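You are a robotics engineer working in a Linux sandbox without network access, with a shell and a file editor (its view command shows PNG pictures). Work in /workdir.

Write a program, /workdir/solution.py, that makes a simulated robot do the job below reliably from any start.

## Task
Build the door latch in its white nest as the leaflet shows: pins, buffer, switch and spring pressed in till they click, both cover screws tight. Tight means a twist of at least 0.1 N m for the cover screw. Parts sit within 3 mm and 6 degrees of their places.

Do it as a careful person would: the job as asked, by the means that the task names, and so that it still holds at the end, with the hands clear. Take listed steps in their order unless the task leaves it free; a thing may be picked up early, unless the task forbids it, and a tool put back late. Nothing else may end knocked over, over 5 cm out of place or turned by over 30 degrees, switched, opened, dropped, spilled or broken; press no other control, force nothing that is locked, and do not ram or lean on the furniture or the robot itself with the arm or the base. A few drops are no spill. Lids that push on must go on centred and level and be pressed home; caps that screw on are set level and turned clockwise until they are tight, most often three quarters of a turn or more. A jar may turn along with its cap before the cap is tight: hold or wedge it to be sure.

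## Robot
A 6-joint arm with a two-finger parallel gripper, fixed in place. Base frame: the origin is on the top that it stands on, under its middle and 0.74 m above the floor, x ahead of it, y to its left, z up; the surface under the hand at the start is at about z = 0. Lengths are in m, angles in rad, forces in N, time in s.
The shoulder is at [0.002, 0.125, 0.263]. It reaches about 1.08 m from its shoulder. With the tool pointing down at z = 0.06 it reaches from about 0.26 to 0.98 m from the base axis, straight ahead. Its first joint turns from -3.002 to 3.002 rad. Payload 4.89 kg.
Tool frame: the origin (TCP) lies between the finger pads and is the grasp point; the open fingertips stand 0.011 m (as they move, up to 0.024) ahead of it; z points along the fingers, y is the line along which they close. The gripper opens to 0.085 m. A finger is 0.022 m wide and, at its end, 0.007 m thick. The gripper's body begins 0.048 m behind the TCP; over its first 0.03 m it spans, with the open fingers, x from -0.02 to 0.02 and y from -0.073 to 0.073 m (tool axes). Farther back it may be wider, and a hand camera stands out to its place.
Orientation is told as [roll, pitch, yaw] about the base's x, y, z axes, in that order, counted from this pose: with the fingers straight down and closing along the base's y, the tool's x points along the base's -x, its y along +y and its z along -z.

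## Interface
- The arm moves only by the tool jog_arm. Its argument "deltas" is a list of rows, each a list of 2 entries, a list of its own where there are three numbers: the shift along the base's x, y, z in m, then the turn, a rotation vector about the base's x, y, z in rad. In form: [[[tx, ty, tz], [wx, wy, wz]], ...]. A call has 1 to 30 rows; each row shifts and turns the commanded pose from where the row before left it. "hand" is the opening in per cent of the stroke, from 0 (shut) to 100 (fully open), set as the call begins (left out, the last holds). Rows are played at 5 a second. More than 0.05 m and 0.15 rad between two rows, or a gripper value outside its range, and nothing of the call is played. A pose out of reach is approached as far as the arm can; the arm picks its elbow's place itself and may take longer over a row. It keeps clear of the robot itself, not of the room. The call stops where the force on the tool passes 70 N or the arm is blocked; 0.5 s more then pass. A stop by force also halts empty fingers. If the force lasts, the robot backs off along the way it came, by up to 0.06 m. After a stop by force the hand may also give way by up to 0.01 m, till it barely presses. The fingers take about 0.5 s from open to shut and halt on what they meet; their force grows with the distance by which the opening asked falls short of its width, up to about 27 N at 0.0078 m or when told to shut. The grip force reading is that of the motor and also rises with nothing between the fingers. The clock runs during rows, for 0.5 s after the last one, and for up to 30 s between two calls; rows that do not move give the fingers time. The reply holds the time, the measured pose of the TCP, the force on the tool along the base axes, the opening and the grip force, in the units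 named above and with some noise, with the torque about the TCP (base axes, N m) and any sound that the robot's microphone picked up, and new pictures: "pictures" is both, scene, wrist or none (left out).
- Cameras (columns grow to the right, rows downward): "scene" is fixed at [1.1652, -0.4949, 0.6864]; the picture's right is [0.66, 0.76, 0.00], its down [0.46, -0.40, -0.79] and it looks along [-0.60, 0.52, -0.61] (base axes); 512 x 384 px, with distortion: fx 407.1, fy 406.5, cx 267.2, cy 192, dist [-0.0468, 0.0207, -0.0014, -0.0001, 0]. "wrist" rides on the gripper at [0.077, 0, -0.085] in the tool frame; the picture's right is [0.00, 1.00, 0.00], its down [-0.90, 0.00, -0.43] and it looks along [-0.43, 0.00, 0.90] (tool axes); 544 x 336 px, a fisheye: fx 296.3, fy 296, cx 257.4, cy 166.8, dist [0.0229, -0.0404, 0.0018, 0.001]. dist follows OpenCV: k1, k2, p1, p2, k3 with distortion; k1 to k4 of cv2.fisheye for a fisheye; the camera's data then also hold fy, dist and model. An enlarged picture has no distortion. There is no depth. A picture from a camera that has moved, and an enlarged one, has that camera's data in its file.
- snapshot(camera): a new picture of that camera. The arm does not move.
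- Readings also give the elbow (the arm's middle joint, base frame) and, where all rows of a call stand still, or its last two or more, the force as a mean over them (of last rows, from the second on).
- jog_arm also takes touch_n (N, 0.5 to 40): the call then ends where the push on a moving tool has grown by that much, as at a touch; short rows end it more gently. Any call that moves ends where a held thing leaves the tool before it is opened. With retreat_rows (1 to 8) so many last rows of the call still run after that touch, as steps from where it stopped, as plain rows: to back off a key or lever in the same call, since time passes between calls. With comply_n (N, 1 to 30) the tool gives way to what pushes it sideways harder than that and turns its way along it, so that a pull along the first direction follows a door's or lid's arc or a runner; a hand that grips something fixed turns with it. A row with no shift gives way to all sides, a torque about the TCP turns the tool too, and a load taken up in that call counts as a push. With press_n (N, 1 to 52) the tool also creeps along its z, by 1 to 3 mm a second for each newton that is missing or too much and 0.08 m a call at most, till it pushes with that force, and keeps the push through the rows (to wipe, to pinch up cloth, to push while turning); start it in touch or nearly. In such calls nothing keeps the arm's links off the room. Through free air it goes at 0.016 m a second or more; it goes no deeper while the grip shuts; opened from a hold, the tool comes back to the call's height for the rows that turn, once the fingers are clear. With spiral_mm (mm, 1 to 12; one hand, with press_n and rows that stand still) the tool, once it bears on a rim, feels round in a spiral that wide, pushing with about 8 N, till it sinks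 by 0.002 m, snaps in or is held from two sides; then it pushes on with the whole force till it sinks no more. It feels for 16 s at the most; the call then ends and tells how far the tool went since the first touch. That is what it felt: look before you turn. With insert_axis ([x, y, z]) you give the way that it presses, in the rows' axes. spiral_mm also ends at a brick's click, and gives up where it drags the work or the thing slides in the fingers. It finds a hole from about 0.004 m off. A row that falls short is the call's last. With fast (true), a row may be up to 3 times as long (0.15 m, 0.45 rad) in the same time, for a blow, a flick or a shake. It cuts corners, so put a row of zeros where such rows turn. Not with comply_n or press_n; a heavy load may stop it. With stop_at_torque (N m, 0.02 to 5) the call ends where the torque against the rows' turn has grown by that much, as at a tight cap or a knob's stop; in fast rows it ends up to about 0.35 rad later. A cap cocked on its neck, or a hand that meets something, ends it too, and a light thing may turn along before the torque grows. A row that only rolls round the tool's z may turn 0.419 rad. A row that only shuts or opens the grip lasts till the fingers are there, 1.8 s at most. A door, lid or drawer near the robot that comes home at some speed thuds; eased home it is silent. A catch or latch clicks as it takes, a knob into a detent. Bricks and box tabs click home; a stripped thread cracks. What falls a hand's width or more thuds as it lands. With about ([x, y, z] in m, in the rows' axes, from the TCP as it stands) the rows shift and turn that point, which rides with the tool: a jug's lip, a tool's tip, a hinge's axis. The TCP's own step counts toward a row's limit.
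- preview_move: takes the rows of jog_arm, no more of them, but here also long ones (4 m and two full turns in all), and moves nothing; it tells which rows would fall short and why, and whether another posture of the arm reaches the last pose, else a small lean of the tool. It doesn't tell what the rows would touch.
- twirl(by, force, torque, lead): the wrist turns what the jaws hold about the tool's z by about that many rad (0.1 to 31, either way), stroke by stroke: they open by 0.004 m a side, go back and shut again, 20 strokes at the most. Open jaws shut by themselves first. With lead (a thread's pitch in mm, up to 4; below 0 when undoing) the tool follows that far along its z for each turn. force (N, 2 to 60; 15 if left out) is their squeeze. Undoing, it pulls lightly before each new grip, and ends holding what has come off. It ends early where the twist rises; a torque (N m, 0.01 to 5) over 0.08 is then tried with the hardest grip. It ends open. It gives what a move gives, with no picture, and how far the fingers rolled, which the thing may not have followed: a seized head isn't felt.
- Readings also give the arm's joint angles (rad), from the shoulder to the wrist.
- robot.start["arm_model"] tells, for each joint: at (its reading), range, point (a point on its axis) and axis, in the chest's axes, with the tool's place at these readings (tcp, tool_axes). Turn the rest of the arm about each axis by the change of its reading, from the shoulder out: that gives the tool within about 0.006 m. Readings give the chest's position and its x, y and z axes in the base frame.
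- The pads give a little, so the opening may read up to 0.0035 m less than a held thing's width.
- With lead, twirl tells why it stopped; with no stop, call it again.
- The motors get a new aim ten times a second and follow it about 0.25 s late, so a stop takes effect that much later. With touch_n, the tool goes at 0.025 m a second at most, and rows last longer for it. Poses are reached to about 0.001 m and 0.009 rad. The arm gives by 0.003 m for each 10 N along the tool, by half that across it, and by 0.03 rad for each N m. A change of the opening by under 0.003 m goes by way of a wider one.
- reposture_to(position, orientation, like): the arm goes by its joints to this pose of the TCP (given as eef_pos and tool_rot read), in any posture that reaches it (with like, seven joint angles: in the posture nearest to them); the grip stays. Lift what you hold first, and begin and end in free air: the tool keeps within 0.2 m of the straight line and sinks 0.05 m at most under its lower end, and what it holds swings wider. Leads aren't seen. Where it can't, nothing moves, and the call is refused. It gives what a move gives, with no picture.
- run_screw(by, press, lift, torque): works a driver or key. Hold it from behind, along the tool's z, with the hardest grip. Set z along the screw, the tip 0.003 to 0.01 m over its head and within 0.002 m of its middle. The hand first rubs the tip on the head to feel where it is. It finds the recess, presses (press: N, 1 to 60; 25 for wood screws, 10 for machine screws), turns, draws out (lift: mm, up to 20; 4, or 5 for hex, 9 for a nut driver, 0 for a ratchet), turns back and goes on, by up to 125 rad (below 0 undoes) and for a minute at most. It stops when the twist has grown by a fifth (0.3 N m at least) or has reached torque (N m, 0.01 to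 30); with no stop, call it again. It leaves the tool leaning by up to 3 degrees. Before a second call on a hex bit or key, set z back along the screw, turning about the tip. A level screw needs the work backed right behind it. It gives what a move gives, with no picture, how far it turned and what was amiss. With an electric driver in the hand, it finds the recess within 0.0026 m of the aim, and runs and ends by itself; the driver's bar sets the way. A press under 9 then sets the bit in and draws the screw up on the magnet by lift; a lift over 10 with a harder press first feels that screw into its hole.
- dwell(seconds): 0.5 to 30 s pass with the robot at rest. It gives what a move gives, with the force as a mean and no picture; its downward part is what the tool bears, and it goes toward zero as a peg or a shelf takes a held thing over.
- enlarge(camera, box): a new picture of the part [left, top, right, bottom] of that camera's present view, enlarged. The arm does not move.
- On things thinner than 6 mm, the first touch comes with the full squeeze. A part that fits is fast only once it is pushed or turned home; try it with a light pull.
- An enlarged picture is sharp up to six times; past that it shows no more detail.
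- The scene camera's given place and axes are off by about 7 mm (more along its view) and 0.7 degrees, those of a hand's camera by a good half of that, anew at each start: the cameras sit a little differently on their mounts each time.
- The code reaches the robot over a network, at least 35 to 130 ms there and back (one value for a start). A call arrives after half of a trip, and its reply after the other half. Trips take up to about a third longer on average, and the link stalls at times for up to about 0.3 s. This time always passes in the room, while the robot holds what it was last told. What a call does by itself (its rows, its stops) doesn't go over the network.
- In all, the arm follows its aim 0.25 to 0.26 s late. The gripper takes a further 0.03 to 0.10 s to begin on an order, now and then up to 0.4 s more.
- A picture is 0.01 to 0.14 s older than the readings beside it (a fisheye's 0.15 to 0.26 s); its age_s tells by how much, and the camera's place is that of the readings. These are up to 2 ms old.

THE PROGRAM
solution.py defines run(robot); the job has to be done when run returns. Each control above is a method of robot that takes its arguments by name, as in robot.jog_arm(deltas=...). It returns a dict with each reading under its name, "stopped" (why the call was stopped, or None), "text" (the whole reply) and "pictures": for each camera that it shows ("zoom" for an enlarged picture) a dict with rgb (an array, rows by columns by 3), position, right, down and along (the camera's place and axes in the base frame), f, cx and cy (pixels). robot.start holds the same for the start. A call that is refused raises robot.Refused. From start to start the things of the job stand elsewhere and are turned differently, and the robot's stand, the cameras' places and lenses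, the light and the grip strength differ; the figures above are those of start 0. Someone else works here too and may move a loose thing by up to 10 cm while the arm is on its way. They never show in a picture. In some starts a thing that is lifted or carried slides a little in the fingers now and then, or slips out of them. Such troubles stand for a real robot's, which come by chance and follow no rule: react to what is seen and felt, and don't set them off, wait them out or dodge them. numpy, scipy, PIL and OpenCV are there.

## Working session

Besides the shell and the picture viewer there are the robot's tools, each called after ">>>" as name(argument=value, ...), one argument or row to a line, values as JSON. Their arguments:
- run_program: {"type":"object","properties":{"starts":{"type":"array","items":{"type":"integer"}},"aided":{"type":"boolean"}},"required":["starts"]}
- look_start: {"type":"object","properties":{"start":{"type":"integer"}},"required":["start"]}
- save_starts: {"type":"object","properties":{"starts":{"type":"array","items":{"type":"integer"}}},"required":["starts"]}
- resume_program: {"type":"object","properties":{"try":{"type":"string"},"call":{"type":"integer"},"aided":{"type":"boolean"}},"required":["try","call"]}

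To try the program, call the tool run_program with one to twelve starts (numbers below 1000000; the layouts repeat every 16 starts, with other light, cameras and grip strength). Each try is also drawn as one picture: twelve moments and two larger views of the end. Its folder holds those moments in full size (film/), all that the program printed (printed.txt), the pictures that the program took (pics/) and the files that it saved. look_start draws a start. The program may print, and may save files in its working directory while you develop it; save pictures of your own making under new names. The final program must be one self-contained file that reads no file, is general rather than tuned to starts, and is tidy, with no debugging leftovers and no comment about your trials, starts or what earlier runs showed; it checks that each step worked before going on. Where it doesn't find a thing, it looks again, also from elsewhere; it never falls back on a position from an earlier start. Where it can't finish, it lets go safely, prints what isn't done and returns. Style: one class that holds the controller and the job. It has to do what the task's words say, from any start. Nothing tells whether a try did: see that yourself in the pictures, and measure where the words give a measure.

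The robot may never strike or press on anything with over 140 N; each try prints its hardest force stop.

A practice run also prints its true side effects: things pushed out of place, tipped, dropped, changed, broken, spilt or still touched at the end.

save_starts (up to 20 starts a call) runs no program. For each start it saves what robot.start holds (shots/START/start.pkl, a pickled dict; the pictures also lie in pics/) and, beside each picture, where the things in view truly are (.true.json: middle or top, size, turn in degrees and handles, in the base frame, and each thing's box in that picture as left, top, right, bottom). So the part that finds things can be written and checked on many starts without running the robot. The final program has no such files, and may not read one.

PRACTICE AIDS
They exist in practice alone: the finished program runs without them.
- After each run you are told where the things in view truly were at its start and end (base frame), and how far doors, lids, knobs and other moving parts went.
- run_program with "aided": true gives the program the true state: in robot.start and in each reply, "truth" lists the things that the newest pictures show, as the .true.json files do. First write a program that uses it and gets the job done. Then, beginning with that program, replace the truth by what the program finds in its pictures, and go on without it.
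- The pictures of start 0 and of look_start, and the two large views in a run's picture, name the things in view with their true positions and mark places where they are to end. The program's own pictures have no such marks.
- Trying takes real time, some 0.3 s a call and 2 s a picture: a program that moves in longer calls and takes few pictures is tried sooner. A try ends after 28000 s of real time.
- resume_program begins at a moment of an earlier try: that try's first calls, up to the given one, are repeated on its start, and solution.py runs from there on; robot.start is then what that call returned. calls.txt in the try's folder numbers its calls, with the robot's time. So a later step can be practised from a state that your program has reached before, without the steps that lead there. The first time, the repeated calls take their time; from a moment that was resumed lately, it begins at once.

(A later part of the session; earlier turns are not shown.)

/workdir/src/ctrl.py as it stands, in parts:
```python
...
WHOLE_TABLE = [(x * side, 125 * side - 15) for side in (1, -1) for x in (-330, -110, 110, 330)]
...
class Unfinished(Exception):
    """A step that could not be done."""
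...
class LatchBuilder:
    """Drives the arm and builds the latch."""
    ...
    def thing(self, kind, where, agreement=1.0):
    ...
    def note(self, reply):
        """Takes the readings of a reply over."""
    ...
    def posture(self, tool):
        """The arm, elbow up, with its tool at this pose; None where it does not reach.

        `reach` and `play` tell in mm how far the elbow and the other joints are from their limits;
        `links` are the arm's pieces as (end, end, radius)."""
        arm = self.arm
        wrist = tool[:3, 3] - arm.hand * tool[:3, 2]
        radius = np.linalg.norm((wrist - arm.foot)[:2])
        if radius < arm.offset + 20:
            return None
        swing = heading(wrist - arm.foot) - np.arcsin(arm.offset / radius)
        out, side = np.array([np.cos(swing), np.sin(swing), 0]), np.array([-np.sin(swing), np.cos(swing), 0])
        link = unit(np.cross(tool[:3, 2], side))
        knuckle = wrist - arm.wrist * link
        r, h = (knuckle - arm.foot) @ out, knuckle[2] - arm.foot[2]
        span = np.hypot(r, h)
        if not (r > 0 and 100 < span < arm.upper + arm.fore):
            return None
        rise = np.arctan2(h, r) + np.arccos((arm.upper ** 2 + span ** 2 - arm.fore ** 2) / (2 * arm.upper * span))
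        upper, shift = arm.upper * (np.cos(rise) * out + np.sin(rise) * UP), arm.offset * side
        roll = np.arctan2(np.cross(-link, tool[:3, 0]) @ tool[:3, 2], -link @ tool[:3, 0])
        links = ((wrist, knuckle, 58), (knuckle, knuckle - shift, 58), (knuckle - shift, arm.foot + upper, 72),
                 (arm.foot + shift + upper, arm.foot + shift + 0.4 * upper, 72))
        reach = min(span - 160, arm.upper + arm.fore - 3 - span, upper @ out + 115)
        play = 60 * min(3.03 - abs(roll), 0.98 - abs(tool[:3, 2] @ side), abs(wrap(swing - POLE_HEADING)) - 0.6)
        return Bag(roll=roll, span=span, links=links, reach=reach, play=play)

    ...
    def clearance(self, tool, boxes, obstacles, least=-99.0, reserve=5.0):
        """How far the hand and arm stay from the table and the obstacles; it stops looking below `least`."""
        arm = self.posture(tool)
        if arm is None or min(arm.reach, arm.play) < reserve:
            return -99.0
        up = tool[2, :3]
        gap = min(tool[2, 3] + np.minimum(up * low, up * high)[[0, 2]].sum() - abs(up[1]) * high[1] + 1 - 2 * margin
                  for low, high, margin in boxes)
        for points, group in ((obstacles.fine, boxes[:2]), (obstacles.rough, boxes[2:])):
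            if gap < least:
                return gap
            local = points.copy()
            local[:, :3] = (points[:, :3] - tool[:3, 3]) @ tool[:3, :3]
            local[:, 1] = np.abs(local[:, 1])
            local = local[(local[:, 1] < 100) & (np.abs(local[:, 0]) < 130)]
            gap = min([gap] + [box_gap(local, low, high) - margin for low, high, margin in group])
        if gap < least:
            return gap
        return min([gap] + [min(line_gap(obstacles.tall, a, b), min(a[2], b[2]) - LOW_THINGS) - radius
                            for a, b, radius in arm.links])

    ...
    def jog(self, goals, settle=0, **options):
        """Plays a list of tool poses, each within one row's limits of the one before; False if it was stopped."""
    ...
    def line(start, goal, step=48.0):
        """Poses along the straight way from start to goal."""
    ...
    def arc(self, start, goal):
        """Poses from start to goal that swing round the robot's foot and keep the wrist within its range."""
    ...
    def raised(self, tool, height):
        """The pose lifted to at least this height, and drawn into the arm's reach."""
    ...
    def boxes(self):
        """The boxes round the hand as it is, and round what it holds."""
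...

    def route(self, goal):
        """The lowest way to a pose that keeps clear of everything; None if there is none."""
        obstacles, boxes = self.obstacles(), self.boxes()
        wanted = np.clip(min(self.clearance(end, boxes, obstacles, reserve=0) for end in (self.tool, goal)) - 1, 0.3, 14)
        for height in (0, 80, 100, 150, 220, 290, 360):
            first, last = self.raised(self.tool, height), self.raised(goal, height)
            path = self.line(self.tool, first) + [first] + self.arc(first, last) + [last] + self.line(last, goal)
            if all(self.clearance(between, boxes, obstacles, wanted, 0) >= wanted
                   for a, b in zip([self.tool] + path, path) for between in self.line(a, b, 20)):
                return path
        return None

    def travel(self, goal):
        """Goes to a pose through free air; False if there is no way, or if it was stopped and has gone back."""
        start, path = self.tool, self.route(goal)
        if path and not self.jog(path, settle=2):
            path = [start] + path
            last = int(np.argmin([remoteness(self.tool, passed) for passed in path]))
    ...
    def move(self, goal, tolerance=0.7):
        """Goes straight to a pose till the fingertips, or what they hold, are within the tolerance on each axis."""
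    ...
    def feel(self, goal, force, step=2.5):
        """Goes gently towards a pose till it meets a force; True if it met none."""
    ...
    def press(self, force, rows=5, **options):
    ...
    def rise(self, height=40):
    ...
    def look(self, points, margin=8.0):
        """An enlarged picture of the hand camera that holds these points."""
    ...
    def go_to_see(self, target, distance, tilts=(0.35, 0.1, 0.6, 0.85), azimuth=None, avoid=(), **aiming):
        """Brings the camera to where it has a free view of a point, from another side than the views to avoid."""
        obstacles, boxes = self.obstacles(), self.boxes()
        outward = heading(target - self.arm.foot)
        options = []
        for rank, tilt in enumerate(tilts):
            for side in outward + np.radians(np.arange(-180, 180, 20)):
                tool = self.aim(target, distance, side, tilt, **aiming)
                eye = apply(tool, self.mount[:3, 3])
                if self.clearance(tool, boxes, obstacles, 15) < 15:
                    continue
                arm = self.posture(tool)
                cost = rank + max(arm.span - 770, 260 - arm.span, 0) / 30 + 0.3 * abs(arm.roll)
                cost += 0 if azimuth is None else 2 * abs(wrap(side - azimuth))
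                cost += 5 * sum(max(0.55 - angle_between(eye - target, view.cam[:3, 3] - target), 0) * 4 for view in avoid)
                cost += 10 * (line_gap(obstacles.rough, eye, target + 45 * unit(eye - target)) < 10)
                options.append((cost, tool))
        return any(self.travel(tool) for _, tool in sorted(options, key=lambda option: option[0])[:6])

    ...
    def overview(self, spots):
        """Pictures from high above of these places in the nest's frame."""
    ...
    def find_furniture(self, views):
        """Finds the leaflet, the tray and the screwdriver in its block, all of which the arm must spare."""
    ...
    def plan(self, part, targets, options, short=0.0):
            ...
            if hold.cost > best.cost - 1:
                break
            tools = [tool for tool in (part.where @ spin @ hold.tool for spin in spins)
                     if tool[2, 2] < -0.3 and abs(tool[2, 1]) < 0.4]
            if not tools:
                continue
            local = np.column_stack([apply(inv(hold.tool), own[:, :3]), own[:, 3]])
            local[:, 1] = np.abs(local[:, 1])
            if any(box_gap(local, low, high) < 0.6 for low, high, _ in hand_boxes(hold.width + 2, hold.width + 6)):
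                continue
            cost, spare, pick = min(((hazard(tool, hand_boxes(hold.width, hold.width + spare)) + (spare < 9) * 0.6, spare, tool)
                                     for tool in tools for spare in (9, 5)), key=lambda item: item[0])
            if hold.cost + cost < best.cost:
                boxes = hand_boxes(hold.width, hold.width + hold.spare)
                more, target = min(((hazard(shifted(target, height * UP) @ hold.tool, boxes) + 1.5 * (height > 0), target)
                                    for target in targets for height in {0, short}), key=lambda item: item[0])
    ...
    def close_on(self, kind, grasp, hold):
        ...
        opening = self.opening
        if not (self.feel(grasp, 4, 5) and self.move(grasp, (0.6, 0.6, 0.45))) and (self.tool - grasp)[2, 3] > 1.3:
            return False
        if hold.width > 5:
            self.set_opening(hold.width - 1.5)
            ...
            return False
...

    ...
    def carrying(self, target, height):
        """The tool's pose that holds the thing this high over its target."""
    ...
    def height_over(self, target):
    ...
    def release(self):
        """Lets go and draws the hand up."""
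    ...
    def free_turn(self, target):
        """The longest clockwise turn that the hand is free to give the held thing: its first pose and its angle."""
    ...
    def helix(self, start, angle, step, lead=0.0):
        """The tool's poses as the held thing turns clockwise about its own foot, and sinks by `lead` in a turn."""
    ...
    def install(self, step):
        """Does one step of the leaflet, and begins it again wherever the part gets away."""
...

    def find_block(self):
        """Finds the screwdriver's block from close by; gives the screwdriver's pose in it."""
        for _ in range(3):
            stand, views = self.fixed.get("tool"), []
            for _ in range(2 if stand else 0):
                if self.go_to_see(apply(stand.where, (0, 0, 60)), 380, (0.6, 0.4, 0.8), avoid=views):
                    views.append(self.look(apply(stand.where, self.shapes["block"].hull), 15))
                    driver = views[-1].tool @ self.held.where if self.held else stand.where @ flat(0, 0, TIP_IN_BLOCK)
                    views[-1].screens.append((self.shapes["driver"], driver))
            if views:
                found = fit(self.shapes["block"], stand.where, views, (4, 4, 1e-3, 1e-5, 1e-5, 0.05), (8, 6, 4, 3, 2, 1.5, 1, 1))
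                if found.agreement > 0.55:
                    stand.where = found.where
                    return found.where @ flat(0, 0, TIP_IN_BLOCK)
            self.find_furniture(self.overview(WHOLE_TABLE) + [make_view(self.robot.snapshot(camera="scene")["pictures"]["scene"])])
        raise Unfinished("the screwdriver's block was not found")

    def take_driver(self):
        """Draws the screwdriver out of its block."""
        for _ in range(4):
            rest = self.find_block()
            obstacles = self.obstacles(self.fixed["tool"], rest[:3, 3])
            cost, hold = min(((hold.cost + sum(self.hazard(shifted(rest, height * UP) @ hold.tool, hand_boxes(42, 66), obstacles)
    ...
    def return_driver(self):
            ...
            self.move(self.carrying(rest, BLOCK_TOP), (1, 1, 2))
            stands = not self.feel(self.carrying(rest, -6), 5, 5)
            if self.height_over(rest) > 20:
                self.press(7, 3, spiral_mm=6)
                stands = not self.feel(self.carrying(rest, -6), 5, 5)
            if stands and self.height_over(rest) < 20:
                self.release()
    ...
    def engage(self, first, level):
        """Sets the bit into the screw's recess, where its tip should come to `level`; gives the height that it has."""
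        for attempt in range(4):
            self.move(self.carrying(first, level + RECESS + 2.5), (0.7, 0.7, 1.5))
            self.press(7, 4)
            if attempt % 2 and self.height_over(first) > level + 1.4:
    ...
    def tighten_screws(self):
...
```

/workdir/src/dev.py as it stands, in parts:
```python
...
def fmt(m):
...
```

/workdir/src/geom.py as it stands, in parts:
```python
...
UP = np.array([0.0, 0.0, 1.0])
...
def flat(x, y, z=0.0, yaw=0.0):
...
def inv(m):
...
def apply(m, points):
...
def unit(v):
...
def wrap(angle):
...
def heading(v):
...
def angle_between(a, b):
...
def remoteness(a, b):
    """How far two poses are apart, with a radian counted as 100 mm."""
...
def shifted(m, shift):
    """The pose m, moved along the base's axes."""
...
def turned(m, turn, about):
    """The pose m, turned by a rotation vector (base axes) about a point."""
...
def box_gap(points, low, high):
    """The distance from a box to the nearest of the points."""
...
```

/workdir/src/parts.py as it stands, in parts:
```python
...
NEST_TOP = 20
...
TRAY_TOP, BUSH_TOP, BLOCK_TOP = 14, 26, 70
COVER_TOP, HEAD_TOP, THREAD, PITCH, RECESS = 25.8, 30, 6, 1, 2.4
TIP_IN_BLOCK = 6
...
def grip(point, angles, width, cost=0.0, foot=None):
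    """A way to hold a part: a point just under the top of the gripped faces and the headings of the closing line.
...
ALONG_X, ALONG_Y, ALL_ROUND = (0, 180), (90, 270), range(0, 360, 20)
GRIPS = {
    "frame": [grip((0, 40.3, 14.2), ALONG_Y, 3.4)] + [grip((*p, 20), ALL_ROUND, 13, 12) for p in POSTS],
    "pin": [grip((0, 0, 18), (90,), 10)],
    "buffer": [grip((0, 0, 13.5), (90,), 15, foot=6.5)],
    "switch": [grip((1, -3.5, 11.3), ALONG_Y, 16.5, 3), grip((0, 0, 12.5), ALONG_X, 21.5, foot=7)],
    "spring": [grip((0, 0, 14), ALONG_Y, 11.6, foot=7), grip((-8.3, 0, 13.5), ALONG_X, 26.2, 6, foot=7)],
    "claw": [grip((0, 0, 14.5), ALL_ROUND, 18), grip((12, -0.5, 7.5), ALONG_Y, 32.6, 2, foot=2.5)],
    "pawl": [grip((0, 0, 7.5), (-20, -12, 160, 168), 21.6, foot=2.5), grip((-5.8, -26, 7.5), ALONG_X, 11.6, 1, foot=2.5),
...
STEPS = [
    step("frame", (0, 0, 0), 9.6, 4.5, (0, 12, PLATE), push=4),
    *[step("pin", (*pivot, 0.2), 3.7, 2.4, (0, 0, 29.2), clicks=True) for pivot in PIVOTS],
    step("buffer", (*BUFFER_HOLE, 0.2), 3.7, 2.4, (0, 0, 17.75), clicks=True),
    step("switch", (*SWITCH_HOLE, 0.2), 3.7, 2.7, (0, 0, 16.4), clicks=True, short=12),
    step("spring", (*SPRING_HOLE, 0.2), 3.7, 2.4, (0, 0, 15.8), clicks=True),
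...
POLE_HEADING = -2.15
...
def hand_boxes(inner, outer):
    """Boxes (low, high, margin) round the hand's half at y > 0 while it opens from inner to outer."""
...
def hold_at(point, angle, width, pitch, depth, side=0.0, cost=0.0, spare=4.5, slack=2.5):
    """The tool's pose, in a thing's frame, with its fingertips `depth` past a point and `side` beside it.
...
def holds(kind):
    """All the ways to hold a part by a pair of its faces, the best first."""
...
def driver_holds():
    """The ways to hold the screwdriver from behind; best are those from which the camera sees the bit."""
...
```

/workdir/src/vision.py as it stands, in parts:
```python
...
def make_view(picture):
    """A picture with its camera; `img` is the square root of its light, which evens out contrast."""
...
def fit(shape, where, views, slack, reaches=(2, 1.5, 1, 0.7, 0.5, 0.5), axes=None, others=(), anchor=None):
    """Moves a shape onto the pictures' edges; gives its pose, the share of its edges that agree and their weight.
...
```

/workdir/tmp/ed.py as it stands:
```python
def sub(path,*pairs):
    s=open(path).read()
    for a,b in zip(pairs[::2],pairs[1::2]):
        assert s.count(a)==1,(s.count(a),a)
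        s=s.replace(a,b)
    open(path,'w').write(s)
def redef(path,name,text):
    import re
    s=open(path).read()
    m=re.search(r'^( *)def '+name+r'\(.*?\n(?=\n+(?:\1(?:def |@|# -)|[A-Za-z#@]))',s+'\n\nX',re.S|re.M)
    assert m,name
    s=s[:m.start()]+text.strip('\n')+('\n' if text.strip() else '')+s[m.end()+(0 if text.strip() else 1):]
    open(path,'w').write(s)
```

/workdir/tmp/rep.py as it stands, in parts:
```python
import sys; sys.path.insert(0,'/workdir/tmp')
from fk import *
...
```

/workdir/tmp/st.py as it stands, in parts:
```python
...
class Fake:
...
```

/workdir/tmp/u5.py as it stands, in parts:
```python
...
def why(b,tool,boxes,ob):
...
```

```bash
cd /workdir; cat > tmp/e1.py <<'E'
import sys; sys.path.insert(0,'/workdir/tmp')
from ed import *
C='/workdir/src/ctrl.py'
sub(C,'abs(wrap(swing - POLE_HEADING)) - 0.6)','abs(wrap(swing - POLE_HEADING)) - 0.36)',
'''- abs(up[1]) * high[1] + 1 - 2 * margin''','''- abs(up[1]) * high[1] - 1.5 * margin''',
'''        obstacles, boxes = self.obstacles(), self.boxes()
        outward = heading(target - self.arm.foot)''','''        obstacles = self.obstacles()
        outward = heading(target - self.arm.foot)''',
'if self.clearance(tool, boxes, obstacles, 15) < 15:','if self.room(tool, obstacles, 15, 5) < 15:',
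'if any(box_gap(local, low, high) < 0.6 for low, high, _ in hand_boxes(hold.width + 2, hold.width + 6)):',
'if any(box_gap(local, low, high + 0.6 * UP) < 0.6 for low, high, _ in hand_boxes(hold.width + 2, hold.width + 6)):',
'''        if not (self.feel(grasp, 4, 5) and self.move(grasp, (0.6, 0.6, 0.45))) and (self.tool - grasp)[2, 3] > 1.3:
            return False
''','''        if not (self.feel(grasp, 4, 5) and self.move(grasp, (0.6, 0.6, 0.45))):
            if (self.tool - grasp)[2, 3] > 1.3:
                return False
            self.jog([shifted(self.tool, 1.5 * UP)], settle=2)
''')
redef(C,'boxes','''
    def room(self, tool, obstacles, least=-99.0, reserve=0.0):
        """The clearance of the hand as it is now, and of what it holds."""
        openings = sorted((self.width, self.width if self.held else self.opening))
        gap = self.clearance(tool, hand_boxes(*openings), obstacles, least, reserve)
        if self.held and gap >= least:
            where, hull = tool @ self.held.where, self.held.shape.hull
            local = np.column_stack([apply(inv(where), obstacles.rough[:, :3]), obstacles.rough[:, 3]])
            gap = min(gap, apply(where, hull)[:, 2].min(), box_gap(local, hull.min(0), hull.max(0)))
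        return gap
''')
redef(C,'route','''
    def route(self, goal):
        """The lowest way to a pose that keeps clear of everything, the more so away from its ends; None if none does."""
        obstacles = self.obstacles()
        ends = [(end, self.room(end, obstacles) - 1) for end in (self.tool, goal)]

        def clear(tool, slope):
            wanted = np.clip(min(gap + slope * remoteness(tool, end) for end, gap in ends), 0.3, 14)
            return remoteness(tool, self.tool) < 12 or self.room(tool, obstacles, wanted) >= wanted

        for slope, height in itertools.product((0.08, 0), (0, 80, 100, 150, 220, 290, 360)):
            first, last = self.raised(self.tool, height), self.raised(goal, height)
            path = self.line(self.tool, first) + [first] + self.arc(first, last) + [last] + self.line(last, goal)
            if all(clear(between, slope) for a, b in zip([self.tool] + path, path) for between in self.line(a, b, 20)):
                return path
        return None
''')
redef(C,'find_block','''
    def find_block(self):
        """Finds the screwdriver's block from close by; gives the screwdriver's pose in it."""
        for _ in range(3):
            stand, views = self.fixed.get("tool"), []
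            for aside in ((170, -170) if self.held else (0, 0)) if stand else ():
                if self.go_to_see(apply(stand.where, (0, 0, 60)), 380, (0.6, 0.4, 0.8), avoid=views, aside=aside):
                    views.append(self.look(apply(stand.where, self.shapes["block"].hull), 15))
                    driver = views[-1].tool @ self.held.where if self.held else stand.where @ flat(0, 0, TIP_IN_BLOCK)
                    views[-1].screens.append((self.shapes["driver"], driver))
            if views:
                found = fit(self.shapes["block"], stand.where, views, (4, 4, 1e-3, 1e-5, 1e-5, 0.05), (8, 6, 4, 3, 2, 1.5, 1, 1))
                if found.agreement > 0.55:
                    stand.where = found.where
                    return found.where @ flat(0, 0, TIP_IN_BLOCK)
            if self.held:
                return stand.where @ flat(0, 0, TIP_IN_BLOCK)
            self.find_furniture(self.overview(WHOLE_TABLE) + [make_view(self.robot.snapshot(camera="scene")["pictures"]["scene"])])
        raise Unfinished("the screwdriver's block was not found")
''')
sub(C,'''        for _ in range(4):
            block = self.find_block()
            rest = max(''','''        for attempt in range(4):
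            block = self.find_block() if attempt else self.fixed["tool"].where @ flat(0, 0, TIP_IN_BLOCK)
            rest = max(''',
'''            stands = not self.feel(self.carrying(rest, -6), 5, 5)
            if self.height_over(rest) > 20:
                self.press(7, 3, spiral_mm=6)
                stands = not self.feel(self.carrying(rest, -6), 5, 5)
''','''            stands = not self.feel(self.carrying(rest, -6), 5, 5)
            if self.height_over(rest) > 20:
                self.press(7, 3, spiral_mm=6)
                stands = not self.feel(self.carrying(rest, -6), 5, 5)
''')
P='/workdir/src/parts.py'
sub(P,'grip((0, 40.3, 14.2), ALONG_Y, 3.4)','grip((0, 40.3, 14.5), ALONG_Y, 3.4)','grip((0, 0, 14.5), ALL_ROUND, 18)','grip((0, 0, 15.3), ALL_ROUND, 18)')
E
python3 tmp/e1.py; grep -n "self.boxes()" src/ctrl.py; grep -h -B8 "return_driver None" runs/03[56]*/trace.txt | grep -v "MARK" | cut -c1-210 | head -40; python3 - <<'E'
import sys; sys.path.insert(0,'/workdir/tmp')
from rep import *
for run in ('036_start29','036_start31','035_start1','035_start10'):
    L=rl(run)
    print(run,[(c[0],c[2].get('touch_n'),c[3]['eef_pos'][2],c[3]['ft_force'][2],round(c[2]['hand'])) for c in L['calls'][-9:] if c[1]=='jog_arm'])
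    print([t for t in L['views'][-1]['truth'] if 'driver' in t['name']])
E
```

```text
[472 1029s] move True 13 (0.7, 0.7, 1.5)
[473 1030s] engage -2.07 level -2.22 -0.24 -0.28 -2.07 /-0.1 0.1 0.1; [-0.4  0.5  4.1] 
[474 1032s]     jog_arm {'fast': True, 'stop_at_torque': 0.1} | stopped in row 6: the torque grew by the amount asked; the commanded pose is now the measured one F [0.3, -0.6, -2.3] w 0.0419
[477 1036s] stroke True -0.78 0.02 -3.27 /0.1 0.2 -90.3; 1.58 0.291 [-1.2 -0.1  9.4] 
[478 1037s] drive None 
[482 1045s] find_block 761.47 292.39 6.00 /0.0 -0.0 22.5; {'centre': [0.727, 0.22, 0.172]} 
[484 1048s] look_at_hold -0.70 0.48 -0.12 /-0.1 -0.2 -0.2; 0.92 
[486 1054s]     jog_arm {'touch_n': 5} | stopped in row 17: the force on the tool changed by as much as was asked; the commanded pose now lies on the row's line, as far along as the tool got F [-0.2, -0.5, -1.7
[489 1058s] return_driver None 
--
[566 1355s] stroke False -0.17 0.68 -2.21 /0.6 0.3 90.6; 4.7 0.002 [ 1.1 -0.5  3.5] 
[571 1363s] engage -2.22 level -2.26 -0.16 0.64 -2.22 /0.1 0.1 0.0; [ 0.2 -0.5  3.5] 
[572 1365s]     jog_arm {'fast': True, 'stop_at_torque': 0.1} | stopped in row 7: the torque grew by the amount asked; the commanded pose is now the measured one F [0.1, 0.3, -2.4] w 0.0418
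[575 1369s] stroke True 0.18 0.05 -2.82 /0.1 -0.3 -116.5; 2.03 0.27 [-0.9  0.4  9.1] 
[576 1371s] drive None cpu2
[580 1377s] find_block 242.65 845.15 6.00 /0.0 -0.0 27.1; {'centre': [0.166, 0.82, 0.162]} 
[582 1380s] look_at_hold -0.52 -0.02 -0.07 /0.0 -0.2 0.0; 0.94 
[586 1388s]     jog_arm {'touch_n': 5} | stopped in row 17: the force on the tool changed by as much as was asked; the commanded pose now lies on the row's line, as far along as the tool got F [-0.3, -0.8, -2.6
[589 1393s] return_driver None 
--
[467 942s] move True 8 (0.7, 0.7, 1.5)
[468 943s] engage -2.04 level -2.29 -0.04 0.13 -2.04 /-0.2 0.2 0.1; [-0.6  0.2  2.7] 
[469 945s]     jog_arm {'fast': True, 'stop_at_torque': 0.1} | stopped in row 8: the torque grew by the amount asked; the commanded pose is now the measured one F [-0.3, -0.3, -2.3] w 0.0419
[472 950s] stroke True 0.65 -0.31 -2.94 /-0.2 0.1 -124.0; 2.16 0.26 [-0.5 -0.4  7.1] 
[473 951s] drive None 
[477 958s] find_block 751.28 333.16 6.00 /0.0 -0.0 168.9; {'centre': [0.722, 0.263, 0.169]} 
[479 962s] look_at_hold -0.42 0.40 -0.15 /-0.1 -0.1 -0.1; 0.94 
[481 968s]     jog_arm {'touch_n': 5} | stopped in row 17: the force on the tool changed by as much as was asked; the commanded pose now lies on the row's line, as far along as the tool got F [-2.1, 1.0, -2.3] 
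[484 972s] return_driver None 
--
[481 943s] stroke False 0.06 1.70 -1.33 /-0.2 -0.3 90.1; 4.71 0.015 [-1.3 -0.1  4.9] 
[484 949s] engage -1.23 level -1.51 0.17 0.02 -1.23 /-0.1 -0.1 -0.1; [-0.6 -0.4  4.8] 
[485 951s]     jog_arm {'fast': True, 'stop_at_torque': 0.1} | stopped in row 7: the torque grew by the amount asked; the commanded pose is now the measured one F [-0.4, -0.3, -2.7] w 0.042
[489 957s] stroke True -1.02 0.26 -2.25 /0.1 0.7 -123.4; 2.15 0.29 [0.1 0.  7.7] 
[490 958s] drive None 
[494 964s] find_block 873.19 418.00 6.00 /0.0 0.0 167.9; {'centre': [0.867, 0.377, 0.188]} 
[496 969s] look_at_hold 0.83 0.23 0.29 /-0.2 0.7 0.3; 0.79 
[498 975s]     jog_arm {'touch_n': 5} | stopped in row 16: the force on the tool changed by as much as was asked; the commanded pose now lies on the row's line, as far along as the tool got F [-0.4, -0.1, -3.3]
[501 979s] return_driver None 
036_start29 [(478, None, 0.2826, -3.2, 0), (480, 6, 0.2692, -2.9, 0), (481, 5, 0.199, -2.3, 0), (482, None, 0.199, 0.2, 73), (483, None, 0.2389, -0.6, 73), (484, None, 0.2693, 0.2, 73), (485, None, 0.3281, 0.3, 73)]
[{'name': 'electric cross screwdriver', 'centre': [0.75, 0.332, 0.243], 'size': [0.042, 0.042, 0.134], 'yaw': -10.0, 'tilt': 0, 'foot_top_z': [0.176, 0.31]}, {'name': 'electric cross screwdriver shaft', 'centre': [0.75, 0.332, 0.139], 'moves': 'turns', 'axis': [0.0, -0.01, 1.0], 'pivot': [0.75, 0.333, 0.09], 'now': 0.0, 'shut_open': [0.0, 360.0]}]
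036_start31 [(495, None, 0.2863, -2.7, 0), (497, 6, 0.2698, -2.7, 0), (498, 5, 0.2006, -3.3, 0), (499, None, 0.2006, 0.2, 73), (500, None, 0.2406, 0.0, 73), (501, None, 0.2692, 0.3, 73), (502, None, 0.3314, 0.4, 73)]
[{'name': 'electric cross screwdriver', 'centre': [0.871, 0.417, 0.245], 'size': [0.042, 0.042, 0.134], 'yaw': -12.0, 'tilt': 1, 'foot_top_z': [0.177, 0.312]}, {'name': 'electric cross screwdriver shaft', 'centre': [0.872, 0.417, 0.141], 'moves': 'turns', 'axis': [-0.01, 0.0, 1.0], 'pivot': [0.873, 0.417, 0.092], 'now': 0.1, 'shut_open': [0.0, 360.0]}]
035_start1 [(483, None, 0.2832, -4.7, 0), (485, 6, 0.2696, -3.0, 0), (486, 5, 0.1985, -1.7, 0), (487, None, 0.1984, -0.6, 73), (488, None, 0.2386, 0.8, 73), (489, None, 0.2689, -0.4, 73), (490, None, 0.3286, 0.0, 73)]
[{'name': 'electric cross screwdriver', 'centre': [0.762, 0.293, 0.244], 'size': [0.042, 0.042, 0.134], 'yaw': 23.0, 'tilt': 0, 'foot_top_z': [0.177, 0.311]}, {'name': 'electric cross screwdriver shaft', 'centre': [0.763, 0.293, 0.14], 'moves': 'turns', 'axis': [0.0, 0.0, 1.0], 'pivot': [0.763, 0.293, 0.091], 'now': 0.0, 'shut_open': [0.0, 360.0]}]
035_start10 [(583, 6, 0.2801, -2.9, 0), (584, 6, 0.2808, -3.2, 0), (585, 6, 0.2808, -3.2, 0), (586, 5, 0.2107, -2.6, 0), (587, None, 0.2107, 0.4, 73), (588, None, 0.2509, 0.1, 73), (589, None, 0.2807, 0.8, 73), (590, None, 0.3393, 0.3, 73)]
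[{'name': 'electric cross screwdriver', 'centre': [0.244, 0.845, 0.245], 'size': [0.042, 0.042, 0.134], 'yaw': 27.0, 'tilt': 0, 'foot_top_z': [0.178, 0.312]}, {'name': 'electric cross screwdriver shaft', 'centre': [0.245, 0.845, 0.141], 'moves': 'turns', 'axis': [0.0, 0.0, 1.0], 'pivot': [0.245, 0.845, 0.092], 'now': 0.0, 'shut_open': [0.0, 360.0]}]
```

```bash
cd /workdir; grep -H "run_screw" runs/*/trace.txt runs/*/printed.txt 2>/dev/null | cut -c1-420 | head -30
```

```text
runs/023_start3/trace.txt:    r=b.note(b.robot.run_screw(by=60,press=10,torque=0.5)); say(r['text'].replace('\n',' / ')); say(rd())
runs/024_start3/trace.txt:[420 849s]     run_screw {'by': 60, 'press': 10, 'lift': 4, 'torque': 0.5} | turned: 0.0 / stopped: the bit has found no recess F [-0.2, 0.2, -2.2] w 0.0421
runs/024_start3/trace.txt:[426 948s]     run_screw {'by': 60, 'press': 10, 'lift': 4, 'torque': 0.5} | turned: 0.0 / stopped: the bit has found no recess F [0.5, 0.2, -3.5] w 0.0421
runs/028_start3/trace.txt:[450 891s]     run_screw {'by': 60, 'press': 20, 'lift': 4, 'torque': 0.5} | turned: 0.0 / stopped: the bit has found no recess F [0.1, -0.7, -2.8] w 0.045
runs/029_start3/trace.txt:[459 927s]     run_screw {'by': 60, 'press': 12, 'lift': 4, 'torque': 0.5} | turned: 0.0 / stopped: the bit has found no recess F [-0.1, -0.4, -3.5] w 0.0447
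runs/030_start3/trace.txt:[21 136s]     run_screw {'by': 60, 'press': 6, 'lift': 18, 'torque': 0.5} | turned: 0.0 / stopped: nothing hangs on the bit F [0.0, -0.5, -2.8] w 0.0423
```

```bash
cd /workdir; python3 - <<'E'
import sys; sys.path.insert(0,'/workdir/tmp')
from ed import *
sub('/workdir/src/ctrl.py','if stands and self.height_over(rest) < 20:','if stands and -3.5 < self.height_over(rest) < 20:')
E
cat > tmp/dry.py <<'E'
import sys,time; sys.path.insert(0,'/workdir/tmp')
from rep import *
RUNS={0:'034_start0',1:'035_start1',3:'034_start3',4:'036_start20',5:'035_start5',6:'034_start6',7:'036_start23',8:'036_start24',9:'036_start25',10:'035_start10',11:'036_start27',12:'034_start12',13:'036_start29',14:'036_start30',15:'036_start31'}
def topple(sh,w):
    down=-w[2,:3]
    h=lambda d:((sh.hull-sh.centre)@unit(d)).max()
    for it in range(400):
        n=min([unit(down+0.01*np.array(e)) for e in itertools.product((-1,0,1),repeat=3)],key=h)
        if h(n)>h(down)-1e-6: break
        down=n
    ax=np.cross(w[:3,:3]@down,-UP); w=turned(w,unit(ax)*angle_between(w[:3,:3]@down,-UP),apply(w,sh.centre))
    return shifted(w,(0,0,-apply(w,sh.hull)[:,2].min()))
deg=lambda v:f'{np.degrees(angle_between(v,UP)):.0f}'
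class Dry(LatchBuilder):
    def jog(s,goals,settle=0,**k):
        for g in goals:
            a=s.posture(g)
            if a is None or min(a.reach,a.play)<-1: s.log.append('LIMIT'+('' if a is None else f'({a.reach:.0f},{a.play:.0f})')); break
        if goals: s.tool=goals[-1]
        s.width=s.held.width if s.held else s.opening
        return True
    def travel(s,goal):
        r=LatchBuilder.travel(s,goal)
        if not r: s.log.append('noway:'+sys._getframe(1).f_code.co_name)
        return r
    def look(s,*a,**k): return Bag(cam=s.tool@s.mount)
    def find(s,kind):
        part=[t for t in s.loose if t.kind==kind][0]; V=[]; c=apply(part.where,part.shape.middle)
        for _ in range(2):
            if s.go_to_see(c,175+part.shape.radius,avoid=V): V.append(s.look())
        if len(V)<2: s.log.append('NOVIEW')
        return part
    def best_fit(s,kind,poses,*a,**k): return s.thing(kind,poses[0])
    def look_at_hold(s,**k): return 1
    def close_on(s,kind,grasp,hold):
        s.tool=grasp; s.width=hold.width
        s.log.append(f'{kind}[p{deg(-grasp[:3,2])} w{hold.width:.0f} c{hold.cost:.0f}]')
        s.held=Bag(kind=kind,shape=s.shapes[kind],where=inv(hold.tool),width=hold.width,spare=hold.spare,origin=grasp@inv(hold.tool),meant=inv(hold.tool)); return True
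    def lower(s,step,target):
        if not s.travel(s.carrying(target,step.entry+14)): return False
        s.jog([s.carrying(target,0)]); s.clicked=step.clicks and step.kind!='switch'; return True
    def inspect(s,kind,target,h): return target
    def press(s,*a,**k): s.clicked=True
    def set_down(s,targets):
        kind=s.held.kind
        LatchBuilder.set_down(s,targets)
        w=topple(s.shapes[kind],s.lost); s.log.append(f't{deg(s.lost[:3,2])}->{deg(w[:3,2])}'); s.lost=None
        s.loose.insert(0,s.thing(kind,w))
    def find_block(s):
        V=[]; st=s.fixed['tool']
        for aside in (170,-170) if s.held else (0,0):
            if s.go_to_see(apply(st.where,(0,0,60)),380,(0.6,0.4,0.8),avoid=V,aside=aside): V.append(s.look())
        if len(V)<2: s.log.append(f'blockviews{len(V)}')
        return st.where@flat(0,0,TIP_IN_BLOCK)
    def drive(s,screw):
        head=flat(*screw.where[:2,3],NEST_TOP+HEAD_TOP)
        first,span=s.free_turn(head); s.log.append(f'span{span:.1f}')
        s.travel(s.carrying(first,30)); s.jog([s.carrying(first,0)]); s.jog(s.helix(s.tool,span,0.3)); s.rise(30)
    def return_driver(s):
        s.find_block()
        rest=s.held.origin
        s.travel(s.raised(s.carrying(rest,BLOCK_TOP+15),0)); s.jog(s.line(s.tool,s.carrying(rest,0))); s.release(); s.rise(30)
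_c={}
def make(layout,rng=None):
    run=RUNS[layout]
    if run not in _c:
        L=rl(run); T={}
        for v in L['views']:
            if v['n']<=32:
                for t in v['truth'] or []: T.setdefault((t['name'],tuple(np.round(t['centre'],2))),t)
        _c[run]=(L['start'],L['marks'][min(L['marks'])] if L['marks'] else L['state'],T,Dry(Fake(L['start'])))
    start,S,T,b=_c[run]
    b.note(start); b.log=[]; b.held=None; b.lost=None; b.opening=85; b.mount=S['mount']; b.failures=[]
    b.fixed={k:b.thing(k,w) for k,w in S['fixed'].items()}; b.built=[]; b.loose=[]
    for t in T.values():
        kind=t['name'].split()[-1]
        if kind in GRIPS:
            rest=min(b.rests[kind],key=lambda r:abs(np.degrees(angle_between(r[:3,2],UP))-t['tilt'])) if t['tilt']>3 else np.eye(4)
            w=flat(0,0,0,np.radians(t['yaw']))@rest; sh=b.shapes[kind]
            w=shifted(w,(np.array(t['centre'])*1000-apply(w,sh.middle))*(1,1,0)+(0,0,t['foot_top_z'][0]*1000*(t['tilt']<3)))
            b.loose.append(b.thing(kind,w))
    return b
if __name__=='__main__':
    for layout in map(int,sys.argv[1].split(',')):
        b=make(layout); t0=time.process_time(); n=len(b.loose)
        try:
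            for step in STEPS:
                if any(t.kind==step.kind for t in b.loose): b.install(step)
                else: b.log.append('(no '+step.kind+')'); b.built.append(b.thing(step.kind,b.fixed['nest'].where@flat(0,0,NEST_TOP)@step.seat))
            b.tighten_screws()
        except Unfinished as e: b.log.append('UNFINISHED '+str(e))
        print(layout,n,' '.join(b.log),f'{time.process_time()-t0:.0f}s',flush=True)
E
export OMP_NUM_THREADS=1 OPENBLAS_NUM_THREADS=1; (python3 tmp/dry.py 0,1,3,4,5,6,7 > tmp/o1.txt 2>&1 &); python3 tmp/dry.py 8,9,10,11,12,13,14,15 > tmp/o2.txt 2>&1; sleep 5; cat tmp/o1.txt tmp/o2.txt
```

```text
0 12 frame[p0 w3 c-0] pin[p0 w10 c-0] pin[p0 w10 c-0] buffer[p0 w15 c-0] switch[p0 w22 c0] spring[p2 w12 c3] claw[p0 w18 c1] pawl[p20 w22 c5] lever[p0 w17 c4] cover[p0 w6 c-0] screw[p0 w11 c1] screw[p0 w11 c-0] driver[p8 w42 c4] span4.7 span4.7 10s
1 12 frame[p0 w3 c-0] pin[p0 w10 c-0] pin[p0 w10 c-0] buffer[p0 w15 c-0] switch[p0 w22 c0] spring[p12 w12 c2] claw[p20 w18 c5] pawl[p0 w22 c2] lever[p0 w17 c3] cover[p0 w6 c-0] screw[p0 w11 c0] screw[p0 w11 c-0] driver[p0 w42 c0] span4.7 span4.7 10s
3 12 frame[p0 w3 c-0] pin[p0 w10 c-0] pin[p0 w10 c-0] buffer[p0 w15 c-0] switch[p0 w22 c0] spring[p12 w12 c2] claw[p0 w18 c1] pawl[p0 w22 c2] lever[p0 w17 c3] cover[p0 w6 c-0] screw[p0 w11 c-0] screw[p0 w11 c-0] driver[p0 w42 c0] span4.7 span4.7 8s
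4 12 frame[p0 w3 c-0] pin[p0 w10 c-0] pin[p0 w10 c-0] buffer[p0 w15 c-0] switch[p0 w22 c0] spring[p12 w12 c2] claw[p30 w18 c7] pawl[p0 w22 c2] lever[p0 w17 c4] cover[p20 w6 c3] screw[p0 w11 c-0] screw[p0 w11 c0] driver[p8 w42 c4] span4.7 span4.7 10s
5 12 frame[p0 w3 c-0] pin[p0 w10 c0] pin[p0 w10 c-0] buffer[p0 w15 c-0] switch[p0 w22 c0] spring[p12 w12 c2] claw[p0 w18 c1] pawl[p20 w22 c6] lever[p10 w12 c7] cover[p10 w6 c1] screw[p0 w11 c-0] screw[p0 w11 c-0] driver[p0 w42 c0] span4.7 span4.7 9s
6 12 frame[p0 w3 c-0] pin[p0 w10 c-0] pin[p0 w10 c-0] buffer[p0 w15 c-0] switch[p0 w22 c0] spring[p2 w12 c3] claw[p0 w18 c1] pawl[p10 w5 c10] lever[p0 w17 c4] cover[p0 w6 c-0] screw[p0 w11 c-0] screw[p0 w11 c-0] driver[p0 w42 c0] span4.7 span4.7 10s
7 12 frame[p20 w3 c3] pin[p0 w10 c-0] pin[p0 w10 c-0] buffer[p0 w15 c-0] switch[p0 w22 c0] spring[p12 w12 c3] claw[p0 w18 c1] pawl[p0 w22 c2] lever[p0 w17 c4] cover[p0 w6 c-0] screw[p10 w11 c2] screw[p0 w11 c0] driver[p8 w42 c4] span4.7 span4.7 11s
8 12 frame[p0 w3 c-0] pin[p0 w10 c-0] pin[p0 w10 c-0] buffer[p0 w15 c0] switch[p0 w22 c0] spring[p12 w12 c2] claw[p20 w18 c5] pawl[p0 w22 c2] lever[p0 w17 c4] cover[p0 w6 c3] screw[p0 w11 c-0] screw[p0 w11 c-0] driver[p22 w45 c14] span4.7 span3.9 noway:return_driver 12s
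9 12 frame[p0 w3 c-0] pin[p0 w10 c-0] pin[p0 w10 c-0] buffer[p0 w15 c-0] switch[p0 w22 c0] spring[p0 w12 c15] t90->90 spring[p60 w12 c9] t12->12 spring[p12 w12 c2] claw[p10 w18 c5] pawl[p0 w22 c2] lever[p0 w17 c4] cover[p0 w6 c-0] screw[p0 w11 c1] screw[p0 w11 c-0] driver[p0 w42 c0] span4.7 span4.7 13s
10 12 frame[p0 w3 c-0] pin[p0 w10 c-0] pin[p0 w10 c-0] buffer[p0 w19 c3] t90->90 buffer[p60 w15 c9] switch[p0 w22 c0] spring[p12 w12 c2] claw[p0 w18 c1] pawl[p0 w22 c2] lever[p0 w17 c4] cover[p0 w6 c-0] screw[p0 w11 c-0] screw[p0 w11 c3] driver[p0 w42 c0] span4.7 span4.7 14s
11 12 frame[p0 w3 c-0] pin[p0 w10 c-0] pin[p0 w10 c-0] buffer[p0 w15 c-0] switch[p0 w22 c0] spring[p46 w26 c15] t12->12 spring[p12 w12 c2] claw[p0 w18 c1] pawl[p0 w22 c2] lever[p0 w17 c3] cover[p10 w32 c7] UNFINISHED the screw cannot be gripped where it lies 14s
12 12 frame[p0 w3 c-0] pin[p0 w10 c-0] pin[p0 w10 c-0] buffer[p0 w15 c-0] switch[p0 w22 c0] spring[p2 w12 c4] claw[p0 w18 c1] pawl[p0 w22 c2] lever[p0 w17 c3] cover[p0 w6 c-0] screw[p0 w11 c-0] screw[p0 w11 c1] driver[p0 w42 c0] span4.7 span4.7 9s
13 12 frame[p0 w3 c-0] pin[p0 w10 c-0] pin[p0 w10 c-0] buffer[p0 w15 c-0] switch[p0 w22 c0] spring[p45 w12 c10] t90->90 spring[p60 w12 c9] t12->12 spring[p12 w12 c2] claw[p0 w18 c1] pawl[p0 w22 c2] lever[p0 w17 c3] cover[p0 w6 c-0] screw[p0 w11 c-0] screw[p0 w11 c-0] driver[p0 w42 c0] span4.7 span4.7 12s
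14 12 frame[p0 w3 c-0] pin[p0 w10 c1] pin[p0 w10 c-0] buffer[p0 w15 c-0] switch[p0 w22 c0] spring[p12 w12 c2] claw[p0 w18 c1] pawl[p0 w22 c2] lever[p0 w17 c3] cover[p0 w6 c-0] screw[p0 w11 c-0] screw[p0 w11 c-0] driver[p12 w42 c5] span4.7 span4.7 8s
15 12 frame[p0 w3 c-0] pin[p0 w10 c-0] pin[p0 w10 c-0] buffer[p0 w15 c-0] switch[p0 w22 c0] spring[p46 w26 c15] claw[p0 w18 c1] pawl[p0 w22 c2] lever[p0 w17 c3] cover[p0 w6 c-0] screw[p0 w11 c-0] screw[p0 w11 c-0] driver[p12 w42 c4] span4.7 span4.7 9s
```

```bash
cd /workdir; cat > tmp/u8.py <<'E'
import sys; sys.path.insert(0,'/workdir/tmp')
from dry import *
from u5 import why
b=make(11)
print({k:(t.where[:3,3].round(),np.degrees(heading(t.where[:3,0])).round()) for k,t in b.fixed.items()})
b.loose=[t for t in b.loose if t.kind=='screw']
for part in b.loose:
    print(part.where[:3,3])
    for pitch in (0,20,40):
      res=[]
      for yaw in range(0,360,30):
        h=hold_at((0,0,14.5),np.radians(yaw),11,np.radians(pitch),5)
        t=part.where@h.tool; ob=b.obstacles(part,part.where[:3,3])
        res.append((b.clearance(t,hand_boxes(11,16),ob),yaw,why(b,t,hand_boxes(11,16),ob)))
      print(pitch,max(res))
b=make(8); b.loose=[]
print({k:(t.where[:3,3].round(),np.degrees(heading(t.where[:3,0])).round()) for k,t in b.fixed.items()})
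rest=b.fixed['tool'].where@flat(0,0,TIP_IN_BLOCK); ob=b.obstacles(b.fixed['tool'],rest[:3,3])
for h in driver_holds()[:44]:
    if True: print(round(h.cost,1),h.width,fmt(h.tool),[why(b,shifted(rest,z*UP)@h.tool,hand_boxes(42,66),ob).replace('99.0 ','') for z in (0,85)])
E
python3 tmp/u8.py 2>&1 | cut -c1-260 | head -40; grep "plan spring" runs/036_start31/trace.txt | cut -c1-150
```

```text
{'stand': (array([0., 0., 0.]), np.float64(0.0)), 'nest': (array([ 233., -615.,   -0.]), np.float64(135.0)), 'leaflet': (array([ -98., -762.,    0.]), np.float64(-141.0)), 'tray': (array([ 102., -413.,   -0.]), np.float64(135.0)), 'tool': (array([  10., -495.,
[ 195.72 -520.21    2.66]
0 (np.float64(-51.25780756162929), 300, 'reach 123 play 16 -0.8 -0.8 -1.8 -2.8 -2.8 9.0 L 327/-51 223/43 154/29 70/197')
20 (np.float64(-33.43394294966183), 90, 'reach 197 play 20 -0.8 -0.8 -1.8 5.0 2.9 3.8 L 296/32 180/103 141/89 60/230')
40 (np.float64(-4.690691288144887), 90, 'reach 267 play 29 -0.8 -0.8 -1.8 26.8 35.2 15.3 L 235/99 112/139 96/125 55/252')
[ 147. -549.    0.]
0 (np.float64(-15.053502780610238), 300, 'reach 280 play 8 3.2 5.7 23.7 11.6 40.1 59.0 L 65/160 -1/160 -15/146 54/273')
20 (np.float64(1.8193401609085311), 270, 'reach 255 play 17 1.8 5.2 17.2 41.5 60.7 56.3 L 126/128 20/128 6/114 53/269')
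40 (np.float64(2.483975235272479), 210, 'reach 242 play 22 2.5 6.2 7.9 22.7 40.7 67.4 L 191/99 69/145 54/131 56/249')
{'stand': (array([0., 0., 0.]), np.float64(0.0)), 'nest': (array([ 230., -600.,   -0.]), np.float64(90.0)), 'leaflet': (array([-149., -592.,    0.]), np.float64(-179.0)), 'tray': (array([ 281., -364.,   -0.]), np.float64(90.0)), 'tool': (array([ 109., -327.,  
0.0 42 0.00 0.00 192.07 /0.00 180.00 0.00; ['reach 3 play -3 71.1 75.6 98.0 97.0 97.0 97.0 L 155/324 123/324 103/310 51/297', 'reach -52 play -3 98.0 97.0 97.0 97.0 L 211/409 186/409 163/395 52/289']
0.0 42 0.00 0.00 192.07 /180.00 -0.00 0.00; ['reach 3 play -3 71.1 75.6 98.0 97.0 97.0 97.0 L 155/324 123/324 103/310 51/297', 'reach -52 play -3 98.0 97.0 97.0 97.0 L 211/409 186/409 163/395 52/289']
1.4 42 0.00 0.00 192.07 /-0.00 -176.00 -0.00; ['reach -10 play -3 70.5 75.1 98.0 97.0 97.0 97.0 L 140/317 106/317 89/303 52/296', 'reach -68 play -3 98.0 97.0 97.0 97.0 L 197/402 171/402 150/388 52/287']
1.4 42 -0.00 0.00 192.07 /179.89 -0.00 6.28; ['reach 17 play -3 71.8 76.0 98.0 97.0 97.0 97.0 L 170/323 139/330 118/316 51/299', 'reach -36 play -3 98.0 97.0 97.0 97.0 L 225/408 201/415 174/401 52/292']
2.4 42 -0.00 0.00 192.07 /0.00 176.00 0.00; ['reach 17 play -3 71.8 76.0 98.0 97.0 97.0 97.0 L 170/323 139/330 118/316 51/299', 'reach -36 play -3 98.0 97.0 97.0 97.0 L 225/408 201/415 174/401 52/292']
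2.4 42 0.00 -0.00 192.07 /-179.89 0.00 6.28; ['reach -10 play -3 70.5 75.1 98.0 97.0 97.0 97.0 L 140/317 106/317 89/303 52/296', 'reach -68 play -3 98.0 97.0 97.0 97.0 L 197/402 171/402 150/388 52/287']
2.8 42 0.01 0.00 192.07 /-0.00 -172.00 -0.00; ['reach -21 play -2 70.0 74.8 98.0 97.0 97.0 97.0 L 125/308 89/308 73/294 52/294', 'reach -82 play -2 98.0 97.0 97.0 97.0 L 182/393 156/393 138/379 52/284']
2.8 42 -0.01 0.00 192.07 /179.56 -0.00 12.56; ['reach 32 play -4 71.8 75.9 98.0 97.0 97.0 97.0 L 185/322 156/336 131/322 50/300', 'reach -19 play -4 98.0 97.0 97.0 97.0 L 239/407 215/421 185/407 52/294']
3.8 42 -0.01 0.00 192.07 /0.00 172.00 0.00; ['reach 32 play -4 71.8 75.9 98.0 97.0 97.0 97.0 L 185/322 156/336 131/322 50/300', 'reach -19 play -4 98.0 97.0 97.0 97.0 L 239/407 215/421 185/407 52/294']
3.8 42 0.01 -0.00 192.07 /-179.56 0.00 12.56; ['reach -21 play -2 70.0 74.8 98.0 97.0 97.0 97.0 L 125/308 89/308 73/294 52/294', 'reach -82 play -2 98.0 97.0 97.0 97.0 L 182/393 156/393 138/379 52/284']
4.2 42 0.01 0.00 192.07 /-0.00 -168.00 -0.00; ['reach -30 play -2 69.7 74.6 98.0 97.0 97.0 97.0 L 111/298 72/298 57/284 52/293', 'reach -95 play -2 98.0 97.0 97.0 97.0 L 168/383 140/383 124/369 53/281']
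4.2 42 -0.01 0.00 192.07 /179.01 -0.00 18.82; ['reach 49 play -4 71.4 75.4 98.0 97.0 97.0 97.0 L 201/319 172/339 144/325 50/301', 'reach -1 play -4 98.0 97.0 97.0 97.0 L 253/404 229/424 194/410 51/297']
5.2 42 -0.01 0.00 192.07 /0.00 168.00 0.00; ['reach 49 play -4 71.4 75.4 98.0 97.0 97.0 97.0 L 201/319 172/339 144/325 50/301', 'reach -1 play -4 98.0 97.0 97.0 97.0 L 253/404 229/424 194/410 51/297']
5.2 42 0.01 -0.00 192.07 /-179.01 0.00 18.82; ['reach -30 play -2 69.7 74.6 98.0 97.0 97.0 97.0 L 111/298 72/298 57/284 52/293', 'reach -95 play -2 98.0 97.0 97.0 97.0 L 168/383 140/383 124/369 53/281']
5.6 42 0.02 0.00 192.07 /-0.00 -164.00 -0.00; ['reach -36 play -1 69.4 74.5 98.0 97.0 97.0 97.0 L 97/287 55/287 41/273 52/292', 'reach -107 play -1 98.0 97.0 97.0 97.0 L 154/372 125/372 109/358 53/278']
5.6 42 -0.02 0.00 192.07 /178.25 -0.00 25.05; ['reach 66 play -4 70.7 75.0 98.0 97.0 97.0 97.0 L 215/315 188/342 156/328 50/302', 'reach 17 play -4 98.0 97.0 97.0 97.0 L 266/400 243/427 203/413 50/299']
6.0 45 0.00 0.00 191.63 /127.28 127.28 0.00; ['reach 3 play -3 70.6 75.1 98.0 97.0 97.0 97.0 L 155/324 122/324 103/310 51/297', 'reach -52 play -3 98.0 97.0 97.0 97.0 L 211/409 186/409 162/395 52/289']
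6.0 45 0.00 0.00 191.63 /127.28 -127.28 -0.00; ['reach 3 play -3 70.6 75.1 98.0 97.0 97.0 97.0 L 155/324 122/324 103/310 51/297', 'reach -52 play -3 98.0 97.0 97.0 97.0 L 211/409 186/409 162/395 52/289']
6.6 42 -0.02 0.00 192.07 /0.00 164.00 0.00; ['reach 66 play -4 70.7 75.0 98.0 97.0 97.0 97.0 L 215/315 188/342 156/328 50/302', 'reach 17 play -4 98.0 97.0 97.0 97.0 L 266/400 243/427 203/413 50/299']
6.6 42 0.02 -0.00 192.07 /-178.25 0.00 25.05; ['reach -36 play -1 69.4 74.5 98.0 97.0 97.0 97.0 L 97/287 55/287 41/273 52/292', 'reach -107 play -1 98.0 97.0 97.0 97.0 L 154/372 125/372 109/358 53/278']
7.4 45 -0.00 0.03 191.63 /-125.24 -125.24 -4.37; ['reach 15 play 0 69.9 74.6 98.0 97.0 97.0 97.0 L 162/323 130/324 110/310 51/298', 'reach -41 play 0 98.0 97.0 97.0 97.0 L 216/408 192/409 167/395 52/291']
7.4 45 -0.00 -0.03 191.63 /125.24 -125.24 4.37; ['reach -7 play -6 69.9 74.6 98.0 97.0 97.0 97.0 L 148/323 115/323 97/309 51/296', 'reach -62 play -6 98.0 97.0 97.0 97.0 L 205/408 180/408 158/394 52/288']
7.7 42 0.03 0.00 192.07 /-0.00 -158.00 -0.00; ['reach -38 play 0 69.3 74.6 97.9 97.0 97.0 97.0 L 78/269 29/269 15/255 52/292', 'reach -122 play 0 98.0 97.0 97.0 97.0 L 132/354 100/354 86/340 54/274']
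7.7 42 -0.03 0.00 192.07 /176.69 -0.00 34.35; ['reach 93 play -5 69.9 74.6 98.0 97.0 97.0 97.0 L 237/306 211/344 173/330 50/303', 'reach 45 play -5 98.0 97.0 97.0 97.0 L 284/391 262/429 216/415 50/301']
8.4 45 0.00 -0.03 191.63 /125.24 125.24 -4.37; ['reach -7 play -6 69.9 74.6 98.0 97.0 97.0 97.0 L 148/323 115/323 97/309 51/296', 'reach -62 play -6 98.0 97.0 97.0 97.0 L 205/408 180/408 158/394 52/288']
8.4 45 0.00 0.03 191.63 /-125.24 125.24 4.37; ['reach 15 play 0 69.9 74.6 98.0 97.0 97.0 97.0 L 162/323 130/324 110/310 51/298', 'reach -41 play 0 98.0 97.0 97.0 97.0 L 216/408 192/409 167/395 52/291']
8.7 42 -0.03 0.00 192.07 /0.00 158.00 0.00; ['reach 93 play -5 69.9 74.6 98.0 97.0 97.0 97.0 L 237/306 211/344 173/330 50/303', 'reach 45 play -5 98.0 97.0 97.0 97.0 L 284/391 262/429 216/415 50/301']
8.7 42 0.03 -0.00 192.07 /-176.69 0.00 34.35; ['reach -38 play 0 69.3 74.6 97.9 97.0 97.0 97.0 L 78/269 29/269 15/255 52/292', 'reach -122 play 0 98.0 97.0 97.0 97.0 L 132/354 100/354 86/340 54/274']
8.8 45 -0.00 0.05 191.63 /-123.13 -123.13 -8.61; ['reach 27 play 3 69.2 74.3 98.0 97.0 97.0 97.0 L 169/321 138/324 117/310 52/299', 'reach -29 play 3 98.0 97.0 97.0 97.0 L 223/406 198/409 171/395 52/293']
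8.8 45 -0.00 -0.05 191.63 /123.13 -123.13 8.61; ['reach -17 play -10 69.2 74.2 98.0 97.0 97.0 97.0 L 142/321 108/321 91/307 50/295', 'reach -72 play -10 98.0 97.0 97.0 97.0 L 200/406 174/406 154/392 52/286']
[155 321s] plan spring 1 (22.7, '-8.30 -13.08 32.24 /-100.8 -100.8 -41.8;', 35.2) 
```

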